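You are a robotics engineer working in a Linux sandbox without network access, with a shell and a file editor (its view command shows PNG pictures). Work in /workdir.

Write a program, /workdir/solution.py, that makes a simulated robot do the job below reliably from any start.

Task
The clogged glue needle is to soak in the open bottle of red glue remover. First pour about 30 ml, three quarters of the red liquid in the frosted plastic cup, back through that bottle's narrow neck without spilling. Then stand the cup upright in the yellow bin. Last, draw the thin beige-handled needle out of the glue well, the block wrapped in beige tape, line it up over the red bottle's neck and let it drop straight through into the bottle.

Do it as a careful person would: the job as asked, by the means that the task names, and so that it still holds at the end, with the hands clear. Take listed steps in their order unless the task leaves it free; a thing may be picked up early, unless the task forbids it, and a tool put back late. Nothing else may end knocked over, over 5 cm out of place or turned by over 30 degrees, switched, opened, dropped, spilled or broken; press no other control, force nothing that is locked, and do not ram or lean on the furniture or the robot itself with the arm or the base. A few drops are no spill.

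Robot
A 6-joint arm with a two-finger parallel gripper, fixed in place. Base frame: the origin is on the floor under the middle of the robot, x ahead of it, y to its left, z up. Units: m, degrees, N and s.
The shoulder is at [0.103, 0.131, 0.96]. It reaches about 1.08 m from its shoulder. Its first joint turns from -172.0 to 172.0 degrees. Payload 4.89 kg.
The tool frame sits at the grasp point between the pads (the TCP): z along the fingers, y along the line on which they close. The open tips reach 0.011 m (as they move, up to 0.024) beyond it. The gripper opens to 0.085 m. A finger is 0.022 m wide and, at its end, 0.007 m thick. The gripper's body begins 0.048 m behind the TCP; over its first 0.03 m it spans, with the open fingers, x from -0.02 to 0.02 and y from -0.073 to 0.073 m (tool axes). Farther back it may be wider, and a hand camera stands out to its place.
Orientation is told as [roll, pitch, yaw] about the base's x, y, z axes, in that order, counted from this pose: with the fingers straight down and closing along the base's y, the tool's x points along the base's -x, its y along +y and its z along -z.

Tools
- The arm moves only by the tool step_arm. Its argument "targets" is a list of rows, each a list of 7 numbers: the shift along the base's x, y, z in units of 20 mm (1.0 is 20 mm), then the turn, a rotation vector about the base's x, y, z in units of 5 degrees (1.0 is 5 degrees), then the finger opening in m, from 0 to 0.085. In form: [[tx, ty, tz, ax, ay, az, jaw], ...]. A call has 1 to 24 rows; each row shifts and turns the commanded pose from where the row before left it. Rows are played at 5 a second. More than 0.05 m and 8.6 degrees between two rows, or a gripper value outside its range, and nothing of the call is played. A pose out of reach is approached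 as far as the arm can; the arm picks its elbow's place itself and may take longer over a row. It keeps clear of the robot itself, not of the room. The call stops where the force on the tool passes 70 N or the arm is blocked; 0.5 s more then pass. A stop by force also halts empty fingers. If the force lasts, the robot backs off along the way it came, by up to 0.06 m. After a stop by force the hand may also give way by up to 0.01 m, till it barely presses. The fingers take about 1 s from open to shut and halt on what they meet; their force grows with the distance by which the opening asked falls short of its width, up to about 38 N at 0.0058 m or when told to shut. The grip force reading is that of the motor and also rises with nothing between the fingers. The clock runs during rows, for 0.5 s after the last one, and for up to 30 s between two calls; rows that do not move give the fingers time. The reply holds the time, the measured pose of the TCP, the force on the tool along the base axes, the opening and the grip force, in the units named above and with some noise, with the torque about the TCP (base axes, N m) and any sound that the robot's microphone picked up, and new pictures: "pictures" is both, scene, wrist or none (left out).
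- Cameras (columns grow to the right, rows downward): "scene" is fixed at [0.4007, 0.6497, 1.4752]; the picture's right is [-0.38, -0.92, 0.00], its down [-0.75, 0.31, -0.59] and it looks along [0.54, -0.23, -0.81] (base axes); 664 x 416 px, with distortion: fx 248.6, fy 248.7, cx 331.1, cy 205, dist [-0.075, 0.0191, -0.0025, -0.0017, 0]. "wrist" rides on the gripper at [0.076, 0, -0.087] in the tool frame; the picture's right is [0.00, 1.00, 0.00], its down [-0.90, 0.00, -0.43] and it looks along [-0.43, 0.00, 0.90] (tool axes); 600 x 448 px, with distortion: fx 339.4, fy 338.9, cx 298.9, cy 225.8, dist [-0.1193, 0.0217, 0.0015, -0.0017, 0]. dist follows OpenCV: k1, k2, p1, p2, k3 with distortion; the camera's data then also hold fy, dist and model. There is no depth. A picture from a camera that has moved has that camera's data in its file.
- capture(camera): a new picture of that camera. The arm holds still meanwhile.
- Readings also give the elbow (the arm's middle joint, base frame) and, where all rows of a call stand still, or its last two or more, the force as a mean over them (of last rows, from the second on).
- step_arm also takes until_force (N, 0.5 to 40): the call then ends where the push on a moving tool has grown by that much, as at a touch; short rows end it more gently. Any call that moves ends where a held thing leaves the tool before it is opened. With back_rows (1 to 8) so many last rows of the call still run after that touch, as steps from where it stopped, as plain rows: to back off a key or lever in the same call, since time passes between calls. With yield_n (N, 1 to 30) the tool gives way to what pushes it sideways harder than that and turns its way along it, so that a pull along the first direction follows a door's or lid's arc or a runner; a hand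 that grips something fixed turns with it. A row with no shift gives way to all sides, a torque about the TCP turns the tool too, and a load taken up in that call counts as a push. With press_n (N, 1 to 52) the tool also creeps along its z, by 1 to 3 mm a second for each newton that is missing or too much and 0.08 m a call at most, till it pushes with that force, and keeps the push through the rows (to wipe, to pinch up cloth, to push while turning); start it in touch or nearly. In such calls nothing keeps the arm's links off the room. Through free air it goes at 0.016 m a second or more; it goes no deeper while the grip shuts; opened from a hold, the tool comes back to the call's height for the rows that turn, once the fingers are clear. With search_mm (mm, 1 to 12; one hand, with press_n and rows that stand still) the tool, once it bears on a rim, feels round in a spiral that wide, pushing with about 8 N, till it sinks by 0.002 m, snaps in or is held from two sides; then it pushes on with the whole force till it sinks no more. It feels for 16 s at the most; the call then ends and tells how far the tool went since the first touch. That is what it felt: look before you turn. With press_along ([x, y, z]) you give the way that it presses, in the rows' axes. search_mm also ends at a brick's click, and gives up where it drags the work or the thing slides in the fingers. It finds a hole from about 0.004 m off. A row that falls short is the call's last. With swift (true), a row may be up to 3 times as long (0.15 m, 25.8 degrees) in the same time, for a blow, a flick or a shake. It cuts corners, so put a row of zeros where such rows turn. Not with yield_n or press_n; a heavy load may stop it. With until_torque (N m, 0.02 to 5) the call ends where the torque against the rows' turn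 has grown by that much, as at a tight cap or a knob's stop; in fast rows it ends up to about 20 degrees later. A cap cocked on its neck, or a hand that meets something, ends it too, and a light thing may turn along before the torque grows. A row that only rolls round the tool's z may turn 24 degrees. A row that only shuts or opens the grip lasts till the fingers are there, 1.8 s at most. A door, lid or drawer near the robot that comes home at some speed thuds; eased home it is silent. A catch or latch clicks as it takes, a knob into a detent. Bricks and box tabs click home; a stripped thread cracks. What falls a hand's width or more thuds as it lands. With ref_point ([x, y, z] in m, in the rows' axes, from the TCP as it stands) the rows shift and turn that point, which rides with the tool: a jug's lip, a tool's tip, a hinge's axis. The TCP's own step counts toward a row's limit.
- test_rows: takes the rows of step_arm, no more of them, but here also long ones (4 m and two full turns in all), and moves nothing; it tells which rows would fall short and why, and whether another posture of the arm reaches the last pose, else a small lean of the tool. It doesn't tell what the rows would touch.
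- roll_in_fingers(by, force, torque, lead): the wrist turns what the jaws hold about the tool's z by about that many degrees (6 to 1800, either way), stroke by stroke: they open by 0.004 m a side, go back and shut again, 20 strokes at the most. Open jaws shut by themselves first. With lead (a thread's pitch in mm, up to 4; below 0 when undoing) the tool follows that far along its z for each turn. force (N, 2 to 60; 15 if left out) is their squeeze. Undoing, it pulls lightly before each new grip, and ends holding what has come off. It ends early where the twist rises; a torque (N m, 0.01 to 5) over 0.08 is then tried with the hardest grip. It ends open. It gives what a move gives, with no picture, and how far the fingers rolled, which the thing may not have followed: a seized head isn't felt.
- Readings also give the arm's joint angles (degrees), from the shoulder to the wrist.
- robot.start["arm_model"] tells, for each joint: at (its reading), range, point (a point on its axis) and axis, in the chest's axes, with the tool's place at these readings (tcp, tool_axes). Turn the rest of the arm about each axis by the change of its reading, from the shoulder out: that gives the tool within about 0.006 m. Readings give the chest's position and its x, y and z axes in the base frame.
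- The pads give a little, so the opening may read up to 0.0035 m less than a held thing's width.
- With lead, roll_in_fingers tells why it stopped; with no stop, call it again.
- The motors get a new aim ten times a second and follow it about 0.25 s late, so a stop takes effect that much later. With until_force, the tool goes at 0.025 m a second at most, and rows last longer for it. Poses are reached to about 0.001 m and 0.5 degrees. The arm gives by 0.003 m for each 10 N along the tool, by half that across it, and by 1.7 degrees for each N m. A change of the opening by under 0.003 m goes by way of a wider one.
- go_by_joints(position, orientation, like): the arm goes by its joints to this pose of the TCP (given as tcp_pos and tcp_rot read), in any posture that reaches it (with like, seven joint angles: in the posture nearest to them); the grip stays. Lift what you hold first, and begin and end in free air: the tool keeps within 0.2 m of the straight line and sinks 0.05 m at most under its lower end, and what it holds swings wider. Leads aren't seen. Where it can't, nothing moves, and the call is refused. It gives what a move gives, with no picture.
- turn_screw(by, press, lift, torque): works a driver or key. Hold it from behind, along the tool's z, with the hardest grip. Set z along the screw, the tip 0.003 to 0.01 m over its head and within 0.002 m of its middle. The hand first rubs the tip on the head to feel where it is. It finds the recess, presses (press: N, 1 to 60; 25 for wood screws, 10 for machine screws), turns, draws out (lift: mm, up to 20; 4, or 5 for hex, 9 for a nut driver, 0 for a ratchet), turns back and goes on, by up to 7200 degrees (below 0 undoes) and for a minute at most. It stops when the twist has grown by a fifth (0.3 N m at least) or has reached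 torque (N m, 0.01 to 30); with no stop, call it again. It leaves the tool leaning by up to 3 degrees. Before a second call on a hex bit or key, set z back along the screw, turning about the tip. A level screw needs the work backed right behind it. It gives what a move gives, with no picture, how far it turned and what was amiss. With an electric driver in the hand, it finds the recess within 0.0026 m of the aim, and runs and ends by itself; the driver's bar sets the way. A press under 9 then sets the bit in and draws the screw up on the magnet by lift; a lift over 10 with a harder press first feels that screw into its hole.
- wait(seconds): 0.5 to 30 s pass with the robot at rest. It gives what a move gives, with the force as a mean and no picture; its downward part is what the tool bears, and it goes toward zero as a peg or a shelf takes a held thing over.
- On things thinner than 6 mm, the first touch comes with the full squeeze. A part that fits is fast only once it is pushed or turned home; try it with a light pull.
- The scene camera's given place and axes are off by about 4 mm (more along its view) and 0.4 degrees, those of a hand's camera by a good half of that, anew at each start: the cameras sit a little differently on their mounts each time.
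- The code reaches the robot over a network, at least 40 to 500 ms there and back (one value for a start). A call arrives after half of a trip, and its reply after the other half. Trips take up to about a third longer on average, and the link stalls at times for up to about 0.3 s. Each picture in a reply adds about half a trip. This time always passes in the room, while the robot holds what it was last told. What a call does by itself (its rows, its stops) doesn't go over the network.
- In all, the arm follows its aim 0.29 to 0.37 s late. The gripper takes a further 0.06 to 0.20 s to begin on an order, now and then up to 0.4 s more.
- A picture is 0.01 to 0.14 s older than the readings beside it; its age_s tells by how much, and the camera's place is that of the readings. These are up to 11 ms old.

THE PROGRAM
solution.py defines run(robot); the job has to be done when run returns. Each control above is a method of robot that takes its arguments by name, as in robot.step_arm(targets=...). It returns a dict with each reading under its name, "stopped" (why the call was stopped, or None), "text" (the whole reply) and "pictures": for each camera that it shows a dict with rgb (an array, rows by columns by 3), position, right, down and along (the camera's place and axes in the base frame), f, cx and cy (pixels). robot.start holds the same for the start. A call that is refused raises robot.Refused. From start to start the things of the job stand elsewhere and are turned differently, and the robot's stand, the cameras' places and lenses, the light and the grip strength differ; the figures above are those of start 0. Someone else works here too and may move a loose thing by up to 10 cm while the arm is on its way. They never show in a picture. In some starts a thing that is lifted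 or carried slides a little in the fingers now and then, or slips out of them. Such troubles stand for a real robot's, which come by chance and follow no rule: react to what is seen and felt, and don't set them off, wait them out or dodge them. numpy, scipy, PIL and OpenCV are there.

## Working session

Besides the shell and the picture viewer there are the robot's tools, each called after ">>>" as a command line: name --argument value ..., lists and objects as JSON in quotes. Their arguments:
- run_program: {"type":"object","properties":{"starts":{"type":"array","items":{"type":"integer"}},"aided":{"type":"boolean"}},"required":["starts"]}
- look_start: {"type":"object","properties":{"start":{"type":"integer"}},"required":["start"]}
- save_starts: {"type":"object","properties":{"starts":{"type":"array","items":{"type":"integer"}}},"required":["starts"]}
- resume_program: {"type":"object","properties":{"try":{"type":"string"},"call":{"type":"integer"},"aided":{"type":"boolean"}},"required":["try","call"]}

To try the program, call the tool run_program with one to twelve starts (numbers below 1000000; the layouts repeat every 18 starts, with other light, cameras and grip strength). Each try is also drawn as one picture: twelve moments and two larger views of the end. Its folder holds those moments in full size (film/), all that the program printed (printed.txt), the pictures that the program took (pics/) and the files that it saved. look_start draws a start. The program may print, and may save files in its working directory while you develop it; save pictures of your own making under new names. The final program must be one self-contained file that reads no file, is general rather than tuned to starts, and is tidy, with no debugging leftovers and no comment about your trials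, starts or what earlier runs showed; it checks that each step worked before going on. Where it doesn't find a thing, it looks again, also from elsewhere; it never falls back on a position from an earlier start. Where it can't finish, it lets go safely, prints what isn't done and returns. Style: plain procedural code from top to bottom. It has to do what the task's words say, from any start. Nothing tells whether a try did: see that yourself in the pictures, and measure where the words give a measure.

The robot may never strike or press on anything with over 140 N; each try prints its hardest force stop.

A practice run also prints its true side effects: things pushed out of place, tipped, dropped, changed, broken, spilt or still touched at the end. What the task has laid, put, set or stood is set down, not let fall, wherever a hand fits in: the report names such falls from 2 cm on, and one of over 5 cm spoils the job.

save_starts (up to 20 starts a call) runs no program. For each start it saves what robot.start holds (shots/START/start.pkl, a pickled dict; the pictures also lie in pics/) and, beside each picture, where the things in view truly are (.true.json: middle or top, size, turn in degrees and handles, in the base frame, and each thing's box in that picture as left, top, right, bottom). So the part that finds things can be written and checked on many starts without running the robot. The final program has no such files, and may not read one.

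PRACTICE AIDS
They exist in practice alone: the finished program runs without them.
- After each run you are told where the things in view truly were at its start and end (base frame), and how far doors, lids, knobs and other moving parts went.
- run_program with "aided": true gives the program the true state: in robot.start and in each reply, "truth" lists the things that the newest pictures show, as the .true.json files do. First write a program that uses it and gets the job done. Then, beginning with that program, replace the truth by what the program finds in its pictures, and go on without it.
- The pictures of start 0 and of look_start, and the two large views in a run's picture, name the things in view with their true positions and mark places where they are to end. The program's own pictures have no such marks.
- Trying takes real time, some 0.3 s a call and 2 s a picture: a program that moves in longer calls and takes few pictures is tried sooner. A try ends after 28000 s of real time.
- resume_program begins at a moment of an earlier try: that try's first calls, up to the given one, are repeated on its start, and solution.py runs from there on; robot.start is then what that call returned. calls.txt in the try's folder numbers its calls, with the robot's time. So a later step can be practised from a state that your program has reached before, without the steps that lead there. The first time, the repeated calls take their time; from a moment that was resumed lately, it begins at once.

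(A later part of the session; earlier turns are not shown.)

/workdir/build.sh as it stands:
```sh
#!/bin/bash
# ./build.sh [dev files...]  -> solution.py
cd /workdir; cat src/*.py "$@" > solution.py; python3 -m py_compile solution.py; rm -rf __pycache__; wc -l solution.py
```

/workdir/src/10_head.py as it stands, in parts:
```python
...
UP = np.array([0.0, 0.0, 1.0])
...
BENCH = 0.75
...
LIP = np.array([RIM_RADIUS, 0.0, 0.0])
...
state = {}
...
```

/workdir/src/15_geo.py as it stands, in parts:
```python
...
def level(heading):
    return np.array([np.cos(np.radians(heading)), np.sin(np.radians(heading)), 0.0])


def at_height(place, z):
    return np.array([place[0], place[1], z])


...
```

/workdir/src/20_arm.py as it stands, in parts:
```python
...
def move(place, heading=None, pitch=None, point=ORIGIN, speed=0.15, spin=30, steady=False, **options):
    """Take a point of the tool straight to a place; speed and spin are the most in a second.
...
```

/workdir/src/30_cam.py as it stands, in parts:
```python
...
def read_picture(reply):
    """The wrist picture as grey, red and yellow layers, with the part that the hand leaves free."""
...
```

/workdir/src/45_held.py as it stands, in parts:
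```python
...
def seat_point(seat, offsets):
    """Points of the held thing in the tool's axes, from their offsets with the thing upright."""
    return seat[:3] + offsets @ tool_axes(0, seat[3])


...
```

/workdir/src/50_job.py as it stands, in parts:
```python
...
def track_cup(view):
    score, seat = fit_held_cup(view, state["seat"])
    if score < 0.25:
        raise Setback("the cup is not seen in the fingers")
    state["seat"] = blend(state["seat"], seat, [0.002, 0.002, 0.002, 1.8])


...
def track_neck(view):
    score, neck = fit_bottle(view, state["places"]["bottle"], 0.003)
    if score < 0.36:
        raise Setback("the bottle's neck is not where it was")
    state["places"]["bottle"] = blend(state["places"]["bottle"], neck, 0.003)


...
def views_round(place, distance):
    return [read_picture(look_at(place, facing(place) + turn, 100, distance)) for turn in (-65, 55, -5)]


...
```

```bash
cd /workdir && cat src/15_geo.py src/20_arm.py src/30_cam.py
```

```text
# Geometry

def unit(v):
    return v / np.linalg.norm(v, axis=-1, keepdims=True)


def level(heading):
    return np.array([np.cos(np.radians(heading)), np.sin(np.radians(heading)), 0.0])


def at_height(place, z):
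    return np.array([place[0], place[1], z])


def heading_of(way):
    return np.degrees(np.arctan2(way[1], way[0]))


def facing(place):
    """The heading from a place to the robot: the middle of the wrist's range there."""
    return heading_of(place - SHOULDER) + 180


def apart(a, b):
    return np.hypot(a[0] - b[0], a[1] - b[1])


def tool_axes(heading, pitch):
    cos, sin = level(pitch)[:2]
    x, z = level(heading) * sin + UP * cos, level(heading) * cos - UP * sin
    return np.column_stack([x, np.cross(z, x), z])


def arc(start, end, count):
    """Level unit vectors from one heading to another."""
    angles = np.radians(np.linspace(start, end, count))
    return np.column_stack([np.cos(angles), np.sin(angles), np.zeros(count)])


def spokes(count):
    return arc(0, 360 - 360 / count, count)


def cup_radius(depth):
    return CUP_MOUTH + (CUP_FLOOR - CUP_MOUTH) * depth / CUP_DEPTH


def cup_volume(tilt, head):
    """What the round cup holds at this tilt with the surface that far above its lip."""
    cos, sin = level(tilt)[:2]
    depths = (np.arange(60) + 0.5) / 60 * CUP_DEPTH
    radii = cup_radius(depths)
    chords = np.clip((CUP_MOUTH - (depths * cos + head) / sin) / radii, -1, 1)
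    return 1e6 * CUP_DEPTH * np.mean(radii ** 2 * (np.arccos(chords) - chords * np.sqrt(1 - chords ** 2)))


def in_bin(pose, offsets):
    """Points given along and across a bin whose pose is (x, y, heading of its low front)."""
    return at_height(pose, BENCH) + offsets @ np.array([level(pose[2]), level(pose[2] + 90), UP])


# The arm

def posture(tcp, axes):
    """The first joint's angle in this pose, where the forearm ends, and how far the arm is stretched."""
    wrist = tcp - WRIST_BACK * axes[:, 2] - SHOULDER
    swing = heading_of(wrist) - np.degrees(np.arcsin(min(WRIST_SIDE / np.hypot(*wrist[:2]), 1)))
    joint = wrist + WRIST_LINK * unit(np.cross(level(swing + 90), axes[:, 2])) - WRIST_SIDE * level(swing + 90)
    return swing, SHOULDER + joint, np.linalg.norm(joint)


def reachable(tcp, heading, pitch):
    """The arm is neither folded nor stretched, the wrist is well over the bench, its joints are off their ends."""
    axes = tool_axes(heading, pitch)
    swing, joint, stretch = posture(tcp, axes)
    x, y, z = level(swing + 90) @ axes
    roll = max(abs(heading - swing - 180), abs(heading_of([y, x])))
    return 0.3 < stretch < STRETCH - 0.004 and joint[2] > BENCH + 0.11 and roll < 150 and abs(z) < 0.8


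def within_reach(tcp, axes):
    for _ in range(4):
        tcp = tcp + level(facing(tcp)) * max(posture(tcp, axes)[2] - STRETCH, 0)
    return tcp


def note_pose(reply):
    axes = Rotation.from_euler("xyz", reply["tcp_rot"], degrees=True).as_matrix() @ np.diag([-1, 1, -1])
    swing = reply["joint angles"][0]
    heading = swing + (heading_of(axes[:, 1]) + 90 - swing) % 360
    pitch = 90 - np.degrees(np.arctan2(axes[:, 2] @ level(heading), -axes[2, 2]))
    state.update(tcp=np.array(reply["tcp_pos"]), axes=axes, heading=heading, pitch=pitch)


def row_to(tcp, axes):
    """The row that takes the commanded pose on to this one."""
    shift = np.round(tcp - state["tcp"], 4)
    turn = np.round(Rotation.from_matrix(axes @ state["axes"].T).as_rotvec(degrees=True), 2)
    state["tcp"] = state["tcp"] + shift
    state["axes"] = Rotation.from_rotvec(turn, degrees=True).as_matrix() @ state["axes"]
    return np.r_[shift / 0.02, turn / 5, state["jaw"]].tolist()


def play(poses, rest=1, picture=False, touch=None):
    """Play (tcp, axes) poses and some still rows. Only a touch that was asked for may stop them."""
    poses = poses + [None] * rest
    for first in range(0, len(poses), 24):
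        rows = [row_to(*pose) if pose else [0.0] * 6 + [state["jaw"]] for pose in poses[first:first + 24]]
        options = {"until_force": touch} if touch else {}
        if picture and first + 24 >= len(poses):
            options["pictures"] = "wrist"
        reply = state["robot"].step_arm(targets=rows, **options)
        if reply["stopped"]:
            note_pose(reply)
            break
        if "out of reach" in reply["text"] or np.linalg.norm(reply["tcp_pos"] - state["tcp"]) > 0.015:
            note_pose(reply)
            raise Setback("the arm fell short of its pose")
    held = state["held"]
    if held and reply["gripper_width"] < state["jaw"] + 0.002:
        state["held"] = None
        raise Setback(f"the {held} is not in the fingers")
    if reply["stopped"] and not (touch and "force" in reply["stopped"]):
        raise Setback(reply["stopped"])
    return reply


def move(place, heading=None, pitch=None, point=ORIGIN, speed=0.15, spin=30, steady=False, **options):
    """Take a point of the tool straight to a place; speed and spin are the most in a second.

    The move eases in and out. A steady one gets the point there first and turns at an even rate.
    """
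    start = np.r_[state["tcp"] + state["axes"] @ point, state["heading"], state["pitch"]]
    end = np.r_[place, start[3] if heading is None else heading, start[4] if pitch is None else pitch]
    shifting, turning = np.linalg.norm((end - start)[:3]) / speed, np.linalg.norm((end - start)[3:]) / spin
    count = int(max(shifting, turning) * (5 if steady else 8)) + 1
    poses = []
    for row in range(1, count + 1):
        share = (1 - np.cos(np.pi * row / count)) / 2
        if steady:
            share = np.repeat([min(row / (int(shifting * 5) + 1), 1), row / count], [3, 2])
        now = start + (end - start) * share
        axes = tool_axes(*now[3:])
        poses.append((within_reach(now[:3] - axes @ point, axes), axes))
    state["heading"], state["pitch"] = end[3:]
    return play(poses, **options)


def rise():
    if state["tcp"][2] < CARRY - 0.005:
        move(at_height(state["tcp"], CARRY), speed=0.1, rest=0)


def travel(place, heading, pitch, point=ORIGIN, **options):
    """Move to a pose by way of the height where the hand clears everything on the bench."""
    tcp = place - tool_axes(heading, pitch) @ point
    pace = {"speed": 0.12, "spin": 25} if state["held"] else {"speed": 0.18, "spin": 38}
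    if apart(tcp, state["tcp"]) > 0.02 or np.hypot(heading - state["heading"], pitch - state["pitch"]) > 12:
        rise()
        if tcp[2] < CARRY - 0.005:
            move(at_height(tcp, CARRY), heading, pitch, rest=0, **pace)
    return move(place, heading, pitch, point, **pace, **options)


def set_jaw(opening, **options):
    state["jaw"] = opening
    return play([], rest=5, **options)


def look_at(place, heading, pitch, distance):
    """Take a picture with the place in its upper half, where the fingers don't hide it."""
    point = LENS + distance * GAZE
    steepest = state["seat"][3] + DRY_TILT - 10 if state["held"] == "cup" else 130
    while pitch < steepest:
        axes = tool_axes(heading, pitch)
        if posture(place - axes @ point, axes)[2] < STRETCH - 0.004:
            break
        pitch += 3
    return travel(place, heading, pitch, point, picture=True, rest=2)


def obstacles(skip):
    """The things on the bench as upright posts: x, y, radius, top."""
    shapes = [("cup", RIM_RADIUS, BENCH + RIM_HEIGHT), ("well", 0.018, BENCH + NEEDLE_LENGTH),
              ("bottle", BOTTLE_RADIUS, NECK_TOP - 0.025), ("bottle", COLLAR_RADIUS, NECK_TOP),
              ("glue bottle", GLUE_RADIUS, GLUE_TOP - 0.02), ("glue bottle", 0.016, GLUE_TOP)]
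    places = state["places"]
    posts = [[*places[name][:2], radius, top] for name, radius, top in shapes if name in places and name not in skip]
    if "bin" in places:
        walls = spokes(72) / np.abs(spokes(72)).max(1, keepdims=True) * [BIN_LENGTH / 2, BIN_WIDTH / 2, 0]
        posts += [[x, y, 0.005, BENCH + BIN_HEIGHT] for x, y, _ in in_bin(places["bin"], walls)]
    return np.array(posts).reshape(-1, 4)


def clearance(tcp, axes, opening, posts):
    """The least gap between the posts and the hand and wrist, which are taken as balls."""
    finger = np.array([[0, opening / 2, 0, 0.012], [0, opening / 2 + 0.008, -0.025, 0.016],
                       [0, 0.0435 + opening / 10, -0.06, 0.023]])
    balls = np.vstack([HAND_BALLS, finger, finger * [1, -1, 1, 1]])
    balls[:, :3] = tcp + balls[:, :3] @ axes.T
    swing, joint, _ = posture(tcp, axes)
    balls = np.vstack([balls, [*joint, 0.055], [*joint + WRIST_SIDE * level(swing + 90), 0.055]])
    beside = np.linalg.norm(balls[:, None, :2] - posts[:, :2], axis=-1) - posts[:, 2]
    above = balls[:, 2:3] - posts[:, 3]
    return np.min(np.hypot(np.maximum(beside, 0), np.maximum(above, 0)) - balls[:, 3:], initial=1.0)


def choose(options, opening, skip, least_gap=0):
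    """Of options (cost, [(tcp, heading, pitch), ...]) in reach and clear of things, the best one's first pose."""
    posts = obstacles(skip)
    rated = []
    for cost, poses in options:
        if all(reachable(*pose) for pose in poses):
            gap = min(clearance(tcp, tool_axes(heading, pitch), opening, posts) for tcp, heading, pitch in poses)
            if gap > least_gap:
                rated.append((min(gap, 0.03) - cost, poses[0]))
    return best_of(rated)[1]


def pose_with(point, place, heading, pitch):
    """The pose that has this point of the tool at this place."""
    return place - tool_axes(heading, pitch) @ point, heading, pitch


# Pictures

def project(view, points):
    x, y, z = np.moveaxis((points - view["place"]) @ view["axes"].T, -1, 0)
    z = np.maximum(z, 0.3 * np.hypot(x, y) + 1e-6)
    x, y = x / z, y / z
    k1, k2, p1, p2, k3 = view["dist"]
    q = x * x + y * y
    gain = 1 + q * (k1 + q * (k2 + q * k3))
    return np.stack([view["cx"] + view["f"] * (x * gain + 2 * p1 * x * y + p2 * (q + 2 * x * x)),
                     view["cy"] + view["fy"] * (y * gain + p1 * (q + 2 * y * y) + 2 * p2 * x * y)], -1)


def rays(view, pixels):
    lens = np.array([[view["f"], 0, view["cx"]], [0, view["fy"], view["cy"]], [0, 0, 1]])
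    flat = cv2.undistortPointsIter(np.asarray(pixels, float).reshape(-1, 1, 2), lens, view["dist"],
                                   None, None, (cv2.TERM_CRITERIA_COUNT, 20, 0))[:, 0]
    return unit(np.column_stack([flat, np.ones(len(flat))]) @ view["axes"])


def on_plane(view, pixels, z):
    ways = rays(view, pixels)
    return view["place"] + ways * (z - view["place"][2]) / np.minimum(ways[:, 2:], -0.01)


def sample(image, pixels):
    grid = np.asarray(pixels, np.float32).reshape(-1, 2)
    padded = np.resize(grid, (len(grid) // 1000 + 1, 1000, 2))
    values = cv2.remap(image, padded, None, cv2.INTER_LINEAR, borderMode=cv2.BORDER_REPLICATE)
    return values.ravel()[:len(grid)].reshape(np.shape(pixels)[:-1])


def probe(view, layer, places, offsets):
    """A layer's values at these offsets round each of the places."""
    return sample(view[layer], project(view, places[:, None] + offsets))


def outline(view, points):
    return cv2.convexHull(np.clip(project(view, points), -3000, 3000).round().astype(np.int32))


def read_picture(reply):
    """The wrist picture as grey, red and yellow layers, with the part that the hand leaves free."""
    shot = reply["pictures"]["wrist"]
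    axes = np.array([shot["right"], shot["down"], shot["along"]], float)
    tool = axes.T @ LENS_AXES
    view = {"axes": axes, "place": np.array(shot["position"]) + tool @ state["mount"], "tool": tool,
            "tcp": np.array(shot["position"]) - tool @ LENS, "width": reply["gripper_width"],
            "f": shot["f"], "fy": shot.get("fy", shot["f"]), "cx": shot["cx"], "cy": shot["cy"],
            "dist": np.array(shot.get("dist", np.zeros(5)), float)}
    image = shot["rgb"] / state["white"]
    image = (image / max(np.percentile(image[::4, ::4].min(-1), 85), 0.5)).astype(np.float32)
    r, g, b = cv2.split(image)
    view["grey"] = (r + g + b) / 3
    view["pale"] = (g + b) / 2
    view["yellow"] = (g - b) / (g + b + 0.05)
    view["red"] = (r - g) / (r + g + 0.05) - 0.7 * np.maximum(view["yellow"], 0)
    view["frame"] = np.zeros_like(r)
    view["frame"][3:-25, 3:-3] = 1
    view["free"] = view["frame"].copy()
    half, tip = view["width"] / 2, finger_tip(view["width"]) + 0.002
    finger = np.array([[0.012, half, tip], [-0.012, half - 0.001, tip], [0.012, half + 0.01, tip],
                       [0.018, half + 0.03, -0.022], [0.02, 0.075, -0.045], [0.02, 0.07, -0.07],
                       [-0.02, half / 2, -0.07], [-0.012, half - 0.001, tip - 0.04]])
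    parts = [finger, finger * [1, -1, 1]]
    if state["held"] == "cup":
        parts.append(seat_point(state["seat"], np.vstack([0.04 * spokes(16), 0.033 * spokes(16) - UP * CUP_DEPTH])))
    for part in parts:
        cv2.fillConvexPoly(view["free"], outline(view, view["tcp"] + part @ tool.T), 0)
    return view


def finger_tip(width):
    """How far the tips reach beyond the TCP at this opening."""
    return np.interp(width, [0, 0.03, 0.06, OPEN], [0.021, 0.0205, 0.016, 0.008])


def edge_pixels(view, edges):
    return project(view, np.vstack([edge[0] for edge in edges]))


def edge_evidence(view, edges, usable, steps):
    """Normals of the edges in the picture, and how much like that edge the picture looks along each."""
    normals, evidence = [], []
    for points, layer, sign, inside in edges:
        pixels = project(view, points)
        across = unit(np.gradient(pixels, axis=0)[:, ::-1] * [-1, 1] + 1e-9)
        across *= np.sign(np.sum(across * (pixels - project(view, inside))))
        profiles = sample(view[layer], pixels[:, None] + steps[:, None] * across[:, None])
        rise = gaussian_filter1d(profiles, 3.5, axis=1, order=1) * 4 / EDGE_CONTRAST[layer]
        rise = np.maximum(sign * rise, 0) if sign else np.abs(rise)
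        normals.append(across)
        evidence.append(rise / (1 + rise))
    seen = sample(usable, edge_pixels(view, edges)) > 0.5
    return np.vstack(normals)[seen], np.vstack(evidence)[seen], seen


def fit_edges(view, model, guess, spread, usable=None):
    """Fit a model to the picture; gives its parameters and each edge's score, from 0 to 1.

    model(parameters) lists edges as (points, layer, sign, inside). The sign tells whether the layer
    rises (1), falls (-1) or does either (0) across the edge, going away from the point inside.
    """
    usable = view["free"] if usable is None else usable
    guess, spread = np.array(guess, float), np.array(spread, float)
    random = np.random.default_rng(0)
    steps = np.arange(-40, 40.1, 0.25)
    best = np.zeros(len(guess))
    for scatter, blurs in ((1.0, (3, 3, 2, 2, 1.5, 1, 1)), (0.2, (1.5, 1, 1, 0.6, 0.3, 0.1)), (0.04, (0.1,) * 6)):
        edges = model(guess + best * spread)
        normals, evidence, seen = edge_evidence(view, edges, usable, steps)
        if seen.mean() < 0.3:
            return guess, np.zeros(len(edges))
        pixels = edge_pixels(view, edges)
        slopes = [np.sum((edge_pixels(view, model(guess + (best + nudge) * spread)) - pixels)[seen] * normals, 1)
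                  for nudge in 0.02 * np.eye(len(guess))]
        shifts = scatter * random.normal(size=(1500, len(guess)))
        for blur in blurs:
            index = np.clip((shifts @ slopes / 0.02 - steps[0]) * 4 + 0.5, 0, len(steps) - 1).astype(int)
            match = gaussian_filter1d(evidence, 4 * blur, axis=1)[np.arange(len(evidence)), index]
            order = np.argsort(0.1 * np.sum((best + shifts) ** 2, 1) - match.sum(1))
            elite = shifts[order[:40]]
            shifts = np.vstack([elite, np.tile(elite, (15, 1))
                                + random.normal(size=(600, 40)) @ (elite - elite.mean(0)) / 9])
        best = best + elite[0]
    owners = np.repeat(np.arange(len(edges)), [len(edge[0]) for edge in edges])[seen]
    counts = np.maximum(np.bincount(owners, minlength=len(edges)), [len(edge[0]) / 2 for edge in edges])
    return guess + best * spread, np.bincount(owners, match[order[0]], len(edges)) / counts


def band_edges(view, points, thickness, inside):
    """Both outlines of a round wire that runs along the points."""
    aside = unit(np.cross(np.gradient(points, axis=0), points - view["place"])) * thickness / 2
    return [(points + aside, "pale", 0, inside), (points - aside, "pale", 0, inside)]


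def calibrate(replies):
    """Find the camera's colour cast from the white bench, and its seat on the mount from the open fingers."""
    colours = np.vstack([reply["pictures"]["wrist"]["rgb"][::4, ::4].reshape(-1, 3) for reply in replies])
    colours = colours[colours.max(1) < 250]
    state["white"] = np.median(colours[colours.min(1) >= np.percentile(colours.min(1), 65)], 0)
    views = [read_picture(reply) for reply in replies]
    brightest = np.minimum(np.max([view["grey"] for view in views], 0), 0.8)
    view = dict(views[0], place=LENS, axes=LENS_AXES, grey=brightest / 4)

    def fingers(mount):
        return [(np.linspace(a, b, 10) * [1, side, 1] - mount, "grey", 1, np.array([0.003, side * 0.045, -0.003]) - mount)
                for a, b in FINGER_EDGES for side in (-1, 1)]

    mount, scores = fit_edges(view, fingers, ORIGIN, [0.002, 0.002, 0.004], np.ones_like(brightest))
    if scores.mean() > 0.3:
        state["mount"] = mount
```

```bash
cd /workdir && cat src/40_find.py src/42_needle.py src/45_held.py; for f in rec.py x1.py only_pour.py t_end.py lib.py brief.py ed.py; do echo "--- $f"; cat dev/$f; done
```

```text
# Finding things on the bench. Each spot_ function gives (score, place) for one picture.

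NOTHING = (0.0, None)


def best_of(finds):
    return max(finds, key=lambda find: find[0], default=NOTHING)


def red_patches(view, z):
    """Middles of the red patches that have about a vessel's width, taken to lie at height z."""
    mask = ((view["red"] > 0.07) & (view["grey"] > 0.15)).astype(np.uint8)
    depth = cv2.distanceTransform(cv2.morphologyEx(mask, cv2.MORPH_CLOSE, np.ones((7, 7))), cv2.DIST_L2, 5)
    depth *= view["free"]
    for _ in range(12):
        _, size, _, pixel = cv2.minMaxLoc(depth)
        cv2.circle(depth, pixel, int(size) + 2, 0, -1)
        place = on_plane(view, pixel, z)[0]
        if 0.009 < size * np.linalg.norm(place - view["place"]) / view["f"] < 0.05 and apart(place, SHOULDER) < 1.25:
            yield place


def fit_standing_cup(view, rim, spread):
    ring = spokes(48)

    def model(p):
        middle, pool = np.array([p[0], p[1], p[2]]), np.array([p[0], p[1], p[2] - p[3]])
        return (band_edges(view, middle + RIM_RADIUS * ring, RIM_THICKNESS, middle)
                + [(pool + cup_radius(p[3]) * ring, "red", -1, pool)])

    found, scores = fit_edges(view, model, [*rim, 0.072], [spread, spread, 0.001, 0.004])
    return min(scores[:2].mean(), scores[2]), found[:3]


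def spot_cup(view):
    return best_of(fit_standing_cup(view, at_height(place, BENCH + RIM_HEIGHT), 0.008)
                   for place in red_patches(view, BENCH + 0.012))


def neck_edges(view, neck):
    away = heading_of(neck - view["place"])
    far = arc(away - 85, away + 85, 20)
    top = neck - UP * COLLAR_DROP
    under = top - UP * COLLAR_THICKNESS
    return [(neck + NECK_RADIUS * far, "pale", 1, neck), (top + COLLAR_RADIUS * far, "pale", 0, top),
            (top - NECK_RADIUS * far, "red", -1, top), (under + NECK_RADIUS * far, "pale", 0, under),
            (under - COLLAR_RADIUS * far, "red", 1, under)]


def fit_bottle(view, neck, spread):
    away = heading_of(neck - view["place"])
    wall = np.linspace(-0.12, -0.04, 16)[:, None] * UP

    def model(p):
        sides = [(p + wall + side * BOTTLE_RADIUS * level(away + 90), "pale", 0, p + wall) for side in (-1, 1)]
        return neck_edges(view, p) + (sides if spread > 0.003 else [])

    found, scores = fit_edges(view, model, neck, [spread, spread, 0.001])
    return np.sqrt(scores[:5].mean() * scores[[2, 4]].mean()), found


def spot_bottle(view):
    return best_of(fit_bottle(view, at_height(place, NECK_TOP), 0.01)
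                   for place in red_patches(view, BENCH + 0.08))


def marked_places(view, mask, z, stride):
    """Where the marked pixels would lie at height z, as far as that is near the robot."""
    pixels = np.argwhere((mask & (view["free"] > 0))[::stride, ::stride])[:, ::-1] * stride
    places = on_plane(view, pixels, z) if len(pixels) else np.zeros((0, 3))
    return places[apart(places.T, SHOULDER) < 1.25]


def peak(scores, places):
    if not len(places) or scores.max() <= 0:
        return NOTHING
    top = (scores > 0.8 * scores.max()) & (apart(places.T, places[scores.argmax()]) < 0.012)
    return float(scores.max()), places[top].mean(0)


def spot_glue_bottle(view):
    """The clear bottle is only in the way: an even white cap over a grey body."""
    neutral = np.hypot(view["red"], view["yellow"]) < 0.07
    bright = cv2.blur(view["grey"], (7, 7)) > cv2.blur(view["grey"], (41, 41)) + 0.04
    places = marked_places(view, neutral & bright, GLUE_TOP, 2)
    cap = probe(view, "grey", places, np.vstack([0.01 * spokes(10), 0.005 * spokes(4)])).min(1)
    body = np.vstack([0.021 * spokes(12) - UP * drop for drop in (0.045, 0.08, 0.115)])
    shade = probe(view, "grey", places, body) / np.maximum(cap[:, None], 0.8)
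    greyish = (shade > 0.3) & (shade < 0.85) & (np.abs(probe(view, "yellow", places, body)) < 0.07)
    greyish &= probe(view, "red", places, body) < 0.03
    edge = np.clip((cap[:, None] - probe(view, "grey", places, 0.018 * spokes(16))) / 0.08, 0, 1)
    return peak(greyish.mean(1) * edge.mean(1) * (cap > 0.8), places)


def spot_well(view):
    """The well's mouth is a dark hole in a grey ring, with beige tape all round."""
    mask = (view["grey"] < 0.5) & (view["yellow"] < 0.12) & (cv2.blur(view["yellow"], (41, 41)) > 0.08)
    places = marked_places(view, mask, WELL_MOUTH, 1)
    hole = probe(view, "grey", places, 0.002 * spokes(6)).max(1)
    ring = np.minimum(probe(view, "grey", places, 0.0058 * spokes(12)), 0.6).mean(1)
    bare = np.clip((0.16 - probe(view, "yellow", places, 0.005 * spokes(12))) / 0.06, 0, 1).mean(1)
    top = 0.019 * spokes(16) - UP * 0.015
    tape = np.clip(probe(view, "yellow", places, top) / 0.12, 0, 1) * (probe(view, "grey", places, top) > 0.4)
    return peak(np.clip((ring - hole) / 0.3, 0, 1) * bare * tape.mean(1) ** 3, places)


def spot_bin(view):
    """Match the bin's outline to the deep yellow in the picture; its outer walls may look pale."""
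    mask = ((view["yellow"] > 0.33) & (view["grey"] > 0.12)).astype(np.uint8)
    mask = cv2.morphologyEx(cv2.morphologyEx(mask, cv2.MORPH_CLOSE, np.ones((3, 3))), cv2.MORPH_OPEN, np.ones((7, 7)))
    places = marked_places(view, mask > 0, BENCH + BIN_HEIGHT * 0.8, 4)
    if len(places) < 150:
        return NOTHING
    free = view["free"][::2, ::2] > 0
    yellow = (mask[::2, ::2] > 0) & free
    across = np.linspace(-0.5, 0.5, 5)
    parts = [np.stack(np.meshgrid(*spans), -1).reshape(-1, 3) * [BIN_LENGTH, BIN_WIDTH, BIN_HEIGHT] for spans in (
        (across, across, [1]), (across, across, [0, 0.55]), ([-0.5], across, [0, 1]),
        (across, [-0.5, -0.45], [0, 1]), (across, [0.45, 0.5], [0, 1]))]

    def mismatch(pose):
        opening, whole = np.zeros((2, *free.shape), np.uint8)
        for part in parts:
            cv2.fillConvexPoly(opening if part is parts[0] else whole, outline(view, in_bin(pose, part)), 1, shift=1)
        return 1 - np.count_nonzero(whole & yellow) / np.count_nonzero(opening & whole & free | yellow)

    def settle(pose, size):
        simplex = pose + size * np.vstack([ORIGIN, np.diag([0.03, 0.03, 20])])
        return minimize(mismatch, pose, method="Nelder-Mead", options={"initial_simplex": simplex, "maxfev": 80}).x

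    poses = sorted((settle(at_height(np.median(places, 0), heading), 1) for heading in range(0, 360, 45)), key=mismatch)
    pose = min((settle(settle(pose, -0.5), 0.2) for pose in poses[:3]), key=mismatch)
    in_view = sample(view["free"], project(view, in_bin(pose, parts[0]))).mean()
    return (1 - mismatch(pose)) * np.interp(in_view, [0, 0.4, 1], [0, 0.9, 1]), pose


def needle_scores(views, middles, ways):
    """How much each line (the handle's middle, the way to the tip) looks like a beige handle, and like a shaft."""
    half = HANDLE_LENGTH / 2
    stations = np.r_[-half - 0.003, np.linspace(0.002 - half, half - 0.003, 8), half + 0.002,
                     np.linspace(half + 0.002, NEEDLE_LENGTH - half, 20)]
    points = middles[:, None] + stations[:, None] * ways[:, None]
    handle, shaft = [], []
    for view in views:
        aside = unit(np.cross(ways, middles - view["place"]))[:, None]
        yellow = np.array([sample(view["yellow"], project(view, points[:, :10] + aside * shift))
                           for shift in (-0.0035, -0.001, 0.001, 0.0035)])
        ridge = np.tanh((yellow[[1, 2]] - yellow[[0, 3]]).min(0)[:, 1:-1] / 0.2).mean(1)
        ends = np.tanh((yellow[1:3, :, [1, -2]] - yellow[1:3, :, [0, -1]]) / 0.15).mean(0).min(1)
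        left, middle, right = (sample(view["grey"], project(view, points[:, 10:] + aside * shift))
                               for shift in (-0.0015, 0, 0.0015))
        line = np.tanh((np.minimum(left, right) - middle) / 0.03) * (np.abs(left - right) < 0.1)
        seen = sample(view["free"], project(view, middles))
        handle.append(seen * (0.6 * ridge + 0.4 * ends))
        shaft.append(seen * np.maximum(line, -0.3).mean(1))
    return np.mean(handle, 0), np.median(shaft, 0)


def fit_needle(views, place):
    random = np.random.default_rng(0)
    lines = np.hstack([place + 0.003 * random.normal(size=(3000, 3)), unit(random.normal(size=(3000, 3)))])
    for turn in range(24):
        lines[:, 3:] = unit(lines[:, 3:])
        handle, shaft = needle_scores(views, lines[:, :3], lines[:, 3:])
        end, tip = lines[:, 2] + np.outer([0, NEEDLE_LENGTH], lines[:, 5]) - lines[:, 5] * HANDLE_LENGTH / 2
        at_rest = (np.minimum(end, tip) > BENCH - 0.005) & (tip < WELL_MOUTH) & (lines[:, 5] < 0.5)
        scores = (handle + 0.5 * shaft) * at_rest
        elite = lines[np.argsort(-scores)[:20]]
        bred = np.tile(elite, (30, 1)) + random.normal(size=(600, 6)) * np.repeat([0.0015, 0.15], 3) * 0.88 ** turn
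        bred[::3, 3:] *= -1
        lines = np.vstack([elite, bred])
    return scores.max(), elite[0].reshape(2, 3)


def spot_needles(views):
    """Everything in these pictures that is like the needle, as (score, [the handle's middle, way to the tip])."""
    disc = cv2.getStructuringElement(cv2.MORPH_ELLIPSE, (15, 15))
    slim = [cv2.morphologyEx(cv2.blur(view["yellow"], (3, 3)), cv2.MORPH_TOPHAT, disc) for view in views]
    places = np.vstack([marked_places(view, layer > 0.12, z, 2) for view, layer in zip(views, slim)
                        for z in BENCH + np.arange(0.002, 0.08, 0.002)])
    support = np.mean([np.minimum(sample(layer * view["free"], project(view, places)), 0.3)
                       for view, layer in zip(views, slim)], 0)
    finds = []
    while len(finds) < 8 and support.max(initial=0) > 0.1:
        place = places[support.argmax()]
        finds.append(fit_needle(views, place))
        support[np.linalg.norm(places - place, axis=1) < 0.015] = 0
    return finds


# Things in the hand. A seat is a point of the thing in the tool's axes and the pitch that stands it upright:
# (x, y, z, pitch). The point is the middle of the cup's rim, or the needle's tip.

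def seat_point(seat, offsets):
    """Points of the held thing in the tool's axes, from their offsets with the thing upright."""
    return seat[:3] + offsets @ tool_axes(0, seat[3])


def seen_at(view, seat, offsets):
    return view["tcp"] + seat_point(seat, offsets) @ view["tool"].T


def tilt_in(view, seat):
    return (np.degrees(np.arctan2(-view["tool"][2, 2], view["tool"][2, 0])) - seat[3] + 180) % 360 - 180


def fit_held_cup(view, seat):
    """Fit the squeezed rim, with the pool while the cup is upright and with its foot once it is tilted."""
    squeeze = [1, min(0.162 + 11.3 * view["width"], 1), 1]
    oval = RIM_RADIUS * spokes(72) * squeeze
    upright = abs(tilt_in(view, seat)) < 20

    def model(p):
        edges = band_edges(view, seen_at(view, p, oval), RIM_THICKNESS, seen_at(view, p, ORIGIN))
        if upright:
            pool = seen_at(view, p, -UP * p[4])
            return edges + [(pool + cup_radius(p[4]) * spokes(60), "red", -1, pool)]
        foot = seen_at(view, p, FOOT_RADIUS * arc(100, 260, 36) * squeeze - UP * CUP_DEPTH)
        return edges + band_edges(view, foot, 0.001, seen_at(view, p, -UP * CUP_DEPTH))

    found, scores = fit_edges(view, model, [*seat, 0.073], [0.003, 0.001, 0.004, 4, 0.004], view["frame"])
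    return min(scores[:2].mean(), scores[2:].mean()), found[:4]


def measure_cup(view, seat):
    """The volume in the tilted cup, from where the liquid's edge crosses its floor; None if that isn't seen."""
    chords = np.arange(-0.8, 0.9, 0.005) * CUP_FLOOR
    floor = np.stack(np.meshgrid(chords, np.linspace(-0.008, 0.008, 17), [-CUP_DEPTH], indexing="ij"), -1)
    redness = sample(view["red"], project(view, seen_at(view, seat, floor))).mean((1, 2))
    rise = gaussian_filter1d(redness, 4, order=1)
    if np.ptp(redness) < 0.08:
        return None
    tilt = tilt_in(view, seat)
    cos, sin = level(tilt)[:2]
    return cup_volume(tilt, (CUP_MOUTH - chords[rise.argmax()]) * sin - CUP_DEPTH * cos)


def fit_held_needle(view, seat):
    """The needle slides without turning: find where its shaft ends, and its handle between the fingers."""
    thin = cv2.morphologyEx(cv2.blur(view["grey"], (1, 3)), cv2.MORPH_BLACKHAT, np.ones((1, 9)))
    view = dict(view, thin=np.tanh(cv2.dilate(thin, np.ones((1, 11))) / 0.1),
                blue=np.log(view["pale"] * (1 - view["yellow"]) + 0.05))
    slides = np.mgrid[-0.012:0.012:0.0005, 0:1, -0.022:0.012:0.0005].reshape(3, -1).T
    tips, up = seen_at(view, seat, slides), view["tool"] @ tool_axes(0, seat[3])[2]
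    span = np.linspace(0.0005, 0.004, 8)[:, None] * up

    def step(layer, places):
        return (probe(view, layer, places, span) - probe(view, layer, places, -span)).mean(1)

    shaft = probe(view, "thin", tips, np.linspace(0.001, 0.02, 20)[:, None] * up).mean(1)
    tip = np.maximum(step("thin", tips), 0) * shaft
    end = np.maximum(step("blue", tips + up * (NEEDLE_LENGTH + 0.0005)), 0)
    end /= end + 0.5
    best = np.argmax(tip + end - 5 * np.linalg.norm(slides, axis=1))
    return min(tip[best], end[best]), np.r_[seat_point(seat, slides[best]), seat[3]]
--- rec.py


# ---- development recorder (not part of the final program)
import pickle as _pk, traceback as _tb
np.set_printoptions(precision=4, suppress=True, linewidth=220)
_log = open('log.txt', 'w')
_n = [0]
def _say(*a): print(*a, file=_log, flush=True)
_play = play
def play(poses, **k):
    robot = state['robot']
    return _play(poses, **k)
class _Robot:
    def __init__(s, r): s.r = r; s.start = r.start; s.Refused = r.Refused; s.calls = 0
    def step_arm(s, **k):
        r = s.r.step_arm(**k); s.calls += 1; s.last = r
        if r['stopped'] or r.get('heard'): _say('  call', s.calls, r['clock'], (r['stopped'] or '')[:60], r.get('heard'), r['tcp_pos'], r['force'])
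        if r['pictures']:
            _n[0] += 1
            st = {a: b for a, b in state.items() if a not in ('robot', 'first views')}
            who = [f.name for f in _tb.extract_stack() if f.name not in ('play', 'move', 'travel', 'step_arm', 'run', 'persist', 'f', '<module>', '<lambda>', '<listcomp>', 'look_at', 'main')][-2:]
            _pk.dump(dict(r, state=st, who=who), open(f'p{_n[0]:03d}.pkl', 'wb'))
            _say(f"p{_n[0]} call {s.calls} t{r['clock']} {'/'.join(who)} h{state['heading']:.0f} p{state['pitch']:.1f} w{r['gripper_width']}")
        return r
def _wrap(name, show):
    g = globals()[name]
    def f(*a, **k):
        out = g(*a, **k); _say('     ', name, show(out, *a)); return out
    globals()[name] = f
_fmt = lambda o, *a: f'{o[0]:.2f} {o[1]}'
for _k, (_f, _t) in list(SPOTTERS.items()):
    if _k != 'glue bottle':
        _wrap(_f.__name__, _fmt); SPOTTERS[_k] = (globals()[_f.__name__], _t)
_wrap('fit_held_cup', lambda o, v, s: f"{o[0]:.2f} {o[1]} tilt {tilt_in(v, o[1]):.1f} lip {((seen_at(v, o[1], LIP) - state['places']['bottle']) @ np.array([level(state['heading']), level(state['heading'] + 90), UP]).T * 1000).round(1)}")
_wrap('fit_held_needle', _fmt); _wrap('measure_cup', lambda o, *a: o)
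_wrap('spot_needles', lambda o, *a: ' '.join(f'{q:.2f}{n[0].round(3)}' for q, n in sorted(o, key=lambda f: -f[0])[:4]))
_wrap('likeliest_needle', lambda o, *a: None if o is None else o.ravel())
_fb = fit_bottle
def fit_bottle(v, n, s):
    o = _fb(v, n, s)
    if s < 0.005: _say('      neck', _fmt(o))
    return o
_run = run
def run(robot):
    _run(_Robot(robot))
--- x1.py
import os
_s = int(os.getcwd().split('start')[-1])
RATE, LIP_SHORT, LIP_GAP = {17: (0.5, 0.002, 0.005), 9: (0.5, 0.004, 0.005), 5: (1.0, 0.002, 0.005), 2: (0.5, 0.000, 0.005), 3: (0.3, 0.002, 0.005), 4: (1.0, 0.004, 0.005)}[_s]
def bottle_view():
    n = state["places"]["bottle"]
    hold_lip(DRY_TILT, 0.05, rest=0)
    move(n - UP * 0.035, None, state["seat"][3] + DRY_TILT, LENS + 0.2 * GAZE, speed=0.05, picture=True, rest=8)
    hold_lip(DRY_TILT, 0.05, rest=0)
def ramp(a, b, rate):
    aim = state["places"]["bottle"] - level(state["heading"]) * LIP_SHORT + UP * LIP_GAP
    seat = state["seat"]; lip = seat_point(seat, LIP); poses = []
    p0 = state["tcp"] + state["axes"] @ lip; q0 = state["pitch"]
    for t in np.linspace(0, 1, int((b - a) / rate * 5) + 2)[1:]:
        R = tool_axes(state["heading"], q0 + t * (seat[3] + b - q0)); poses.append((p0 + (aim - p0) * min(1, 3 * t) - R @ lip, R))
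    state["pitch"] = seat[3] + b
    v = read_picture(play(poses, rest=0, picture=True)); track_cup(v); measure_cup(v, state["seat"])
def pour():
    pick_up_cup()
    track_cup(close_in("bottle", look_at_bottle))
    plan = plan_pour(state["seat"]); seat = state["seat"]
    move(state["places"]["bottle"] + UP * 0.08, plan[0], seat[3] + DRY_TILT - 8, seat_point(seat, LIP), speed=0.08, spin=20, rest=0)
    bottle_view()
    line_up_cup()
    hold_lip(64, 0.007, spin=6); hold_lip(67.5, LIP_GAP + 0.001, spin=3)
    T = np.linspace(67.5, 79, 7)
    for a, b in zip(T, T[1:]): ramp(a, b, RATE)
    v = hold_lip(79, LIP_GAP, rest=4); measure_cup(v, state["seat"])
    v = hold_lip(70, 0.007, rest=3); measure_cup(v, state["seat"])
    for rest in (1, 0, 8):
        v = hold_lip(DRY_TILT, 0.02, rest=rest); measure_cup(v, state["seat"])
    bottle_view()
    hold_lip(DRY_TILT, 0.02); hold_lip(70, 0.007); hold_lip(78, LIP_GAP, spin=5)
    ramp(78, 84, 1); ramp(84, 92, 2); hold_lip(92, LIP_GAP, rest=6); hold_lip(70, 0.007)
    bottle_view()
def bin_the_cup(): pass
def drop_the_needle(): pass
--- only_pour.py
def drop_the_needle():
    look_at(state["places"]["bottle"] - UP * 0.05, facing(state["places"]["bottle"]), 120, 0.25)
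--- t_end.py
from lib import *
run=int(sys.argv[1]); ims=[]
for d in sorted(glob.glob(f'/workdir/runs/{run:03d}_start*')):
    s=int(d.split('start')[1]); ps=[l.split() for l in open(d+'/log.txt') if l[0]=='p']
    ns=[int(p[0][1:]) for p in ps if p[4]=='drop_the_needle/views_round'][:3]
    for n in ns:
        r=pic(run,s,n); v=read_picture(r); b=state['places']['bottle']
        c=project(v,at_height(b,BENCH+.04)); ims.append(label(np.ascontiguousarray(crop(bgr(r),*c,85,2)[::-1,::-1]),s))
save(ims,6)
--- lib.py
import glob,sys,time,pickle
sys.path.insert(0,'/workdir/dev')
for f in sorted(glob.glob('/workdir/src/*.py')): exec(compile(open(f).read(),f,'exec'))
from data import *
from mos import mosaic
np.set_printoptions(precision=4, suppress=True, linewidth=200)
state.update(mount=np.zeros(3),white=np.ones(3)*200,held=None)
def crop(im,cx,cy,h,s):
    return cv2.resize(cv2.getRectSubPix(im,(2*h,2*h),(cx-.5,cy-.5)),None,fx=s,fy=s,interpolation=cv2.INTER_CUBIC)
def bgr(r): return np.ascontiguousarray(r['pictures']['wrist']['rgb'][...,::-1])
def over(r,pix,c=None,h=75,s=4,text=''):
    cx,cy=np.round(np.vstack(pix).mean(0)) if c is None else np.round(c)
    im=crop(bgr(r),cx,cy,h,s)
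    for p,col in zip(pix,[(0,255,0),(255,0,0),(0,255,255),(255,0,255),(255,255,0)]*3):
        for u in ((p-[cx-h,cy-h]+.5)*s-.5).reshape(-1,2): cv2.circle(im,tuple(int(round(x)) for x in u),1,col,-1)
    cv2.putText(im,str(text),(5,20),0,0.6,(255,0,0),2)
    return im
def white(s):
    im=np.vstack([get(s,n)['pictures']['wrist']['rgb'][::4,::4].reshape(-1,3) for n in ('s0','s1','s2')]).astype(float)
    m=im.min(1); return np.median(im[(m>np.percentile(m,60))&(im.max(1)<250)],0)
def setup(s):
    state.update(mount=np.zeros(3),held=None); calibrate([get(s,n) for n in ('s0','s1','s2')])
def pic(run,s,n):
    r=pickle.load(open(glob.glob(f'/workdir/runs/{run:03d}_start{s}/p{n:03d}.pkl')[0],'rb')); state.update(r['state']); return r
def label(im,t):
    cv2.putText(im,str(t),(5,20),0,.7,(0,200,0),2); return im
def save(ims,cols): cv2.imwrite('/workdir/pics/m.png',mosaic(ims,cols))
def level_of(r,guess):
    v=read_picture(r); q,neck=fit_bottle(v,state['places']['bottle'],0.003)
    neck=v['place']+(neck-v['place'])*(NECK_TOP-v['place'][2])/(neck-v['place'])[2]
    away=heading_of(neck-v['place']); zs=np.arange(0.815,0.862,0.0001); out=[]
    for a,lay,sg in ((away,'red',-1),(away+180,'grey',1)):
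        prof=probe(v,lay,np.array([at_height(neck,z) for z in zs]),0.0228*arc(a-60,a+60,60))
        d=np.median(sg*gaussian_filter1d(prof,6,axis=0,order=1),1); d[np.abs(zs-guess)>0.006]=-1; out.append(zs[d.argmax()])
    return v,neck,np.array(out)
--- brief.py
import sys,re,glob
for f in sorted(glob.glob(f'/workdir/runs/{int(sys.argv[1]):03d}_start*/log.txt')):
    out=[]; 
    for l in open(f):
        if l[0]=='p': p=l.split(); 
        if l[0]=='p' and 'pour/bottle_view' in l: out.append(f'[{p[0]} B]')
        if 'tilt' in l: tilt=re.search(r'tilt (\S+)',l)[1]
        if 'measure_cup' in l: v=l.split()[-1]; out.append(f"{p[0]}:{tilt}={v[:4]}")
    print(f.split('/')[-2],p[-1],' '.join(out))
--- ed.py
def sub(f,a,b):
    s=open(f).read(); assert s.count(a)==1,(f,a,s.count(a)); open(f,'w').write(s.replace(a,b))
def between(f,a,b,new):
    s=open(f).read(); i=s.index(a); j=s.index(b,i) if b else len(s); open(f,'w').write(s[:i]+new+s[j:])
H='src/10_head.py';G='src/15_geo.py';A='src/20_arm.py';C='src/30_cam.py';F='src/40_find.py';N='src/42_needle.py';D='src/45_held.py';J='src/50_job.py'
```

```bash
cd /workdir && cat > dev/x3.py <<'E'
import os
_s = int(os.getcwd().split('start')[-1])
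POUR_RATE, LIP_SHORT, LIP_GAP, _SIDE = {
 0: (0.6, 0.004, 0.005, 0), 1: (0.6, 0.0015, 0.005, 0), 2: (0.6, 0.0015, 0.002, 0), 3: (0.6, 0.004, 0.002, 0),
 4: (0.3, 0.0025, 0.003, 0), 5: (0.6, -0.001, 0.003, 0), 6: (0.6, 0.0025, 0.003, 0), 7: (1.5, 0.0025, 0.003, 0),
 8: (0.6, 0.008, 0.005, 0), 9: (0.6, 0.004, 0.005, 0.004), 10: (0.6, 0.0025, 0.003, -0.001), 11: (0.6, 0.004, 0.005, -0.004)}[_s]
def hold_lip(tilt, gap, spin=12, rest=2, **options):
    aim = state["places"]["bottle"] - level(state["heading"]) * LIP_SHORT + UP * gap + level(state["heading"] + 90) * _SIDE
    seat = state["seat"]
    view = read_picture(move(aim, pitch=seat[3] + tilt, point=seat_point(seat, LIP),
                             speed=0.05, spin=spin, rest=rest, picture=True, **options))
    track_cup(view)
    track_neck(view)
    return view
def drop_the_needle():
    views_round(at_height(state["places"]["bottle"], BENCH), 0.34)
E
./build.sh dev/x3.py dev/rec.py
```

```text
1220 solution.py
```

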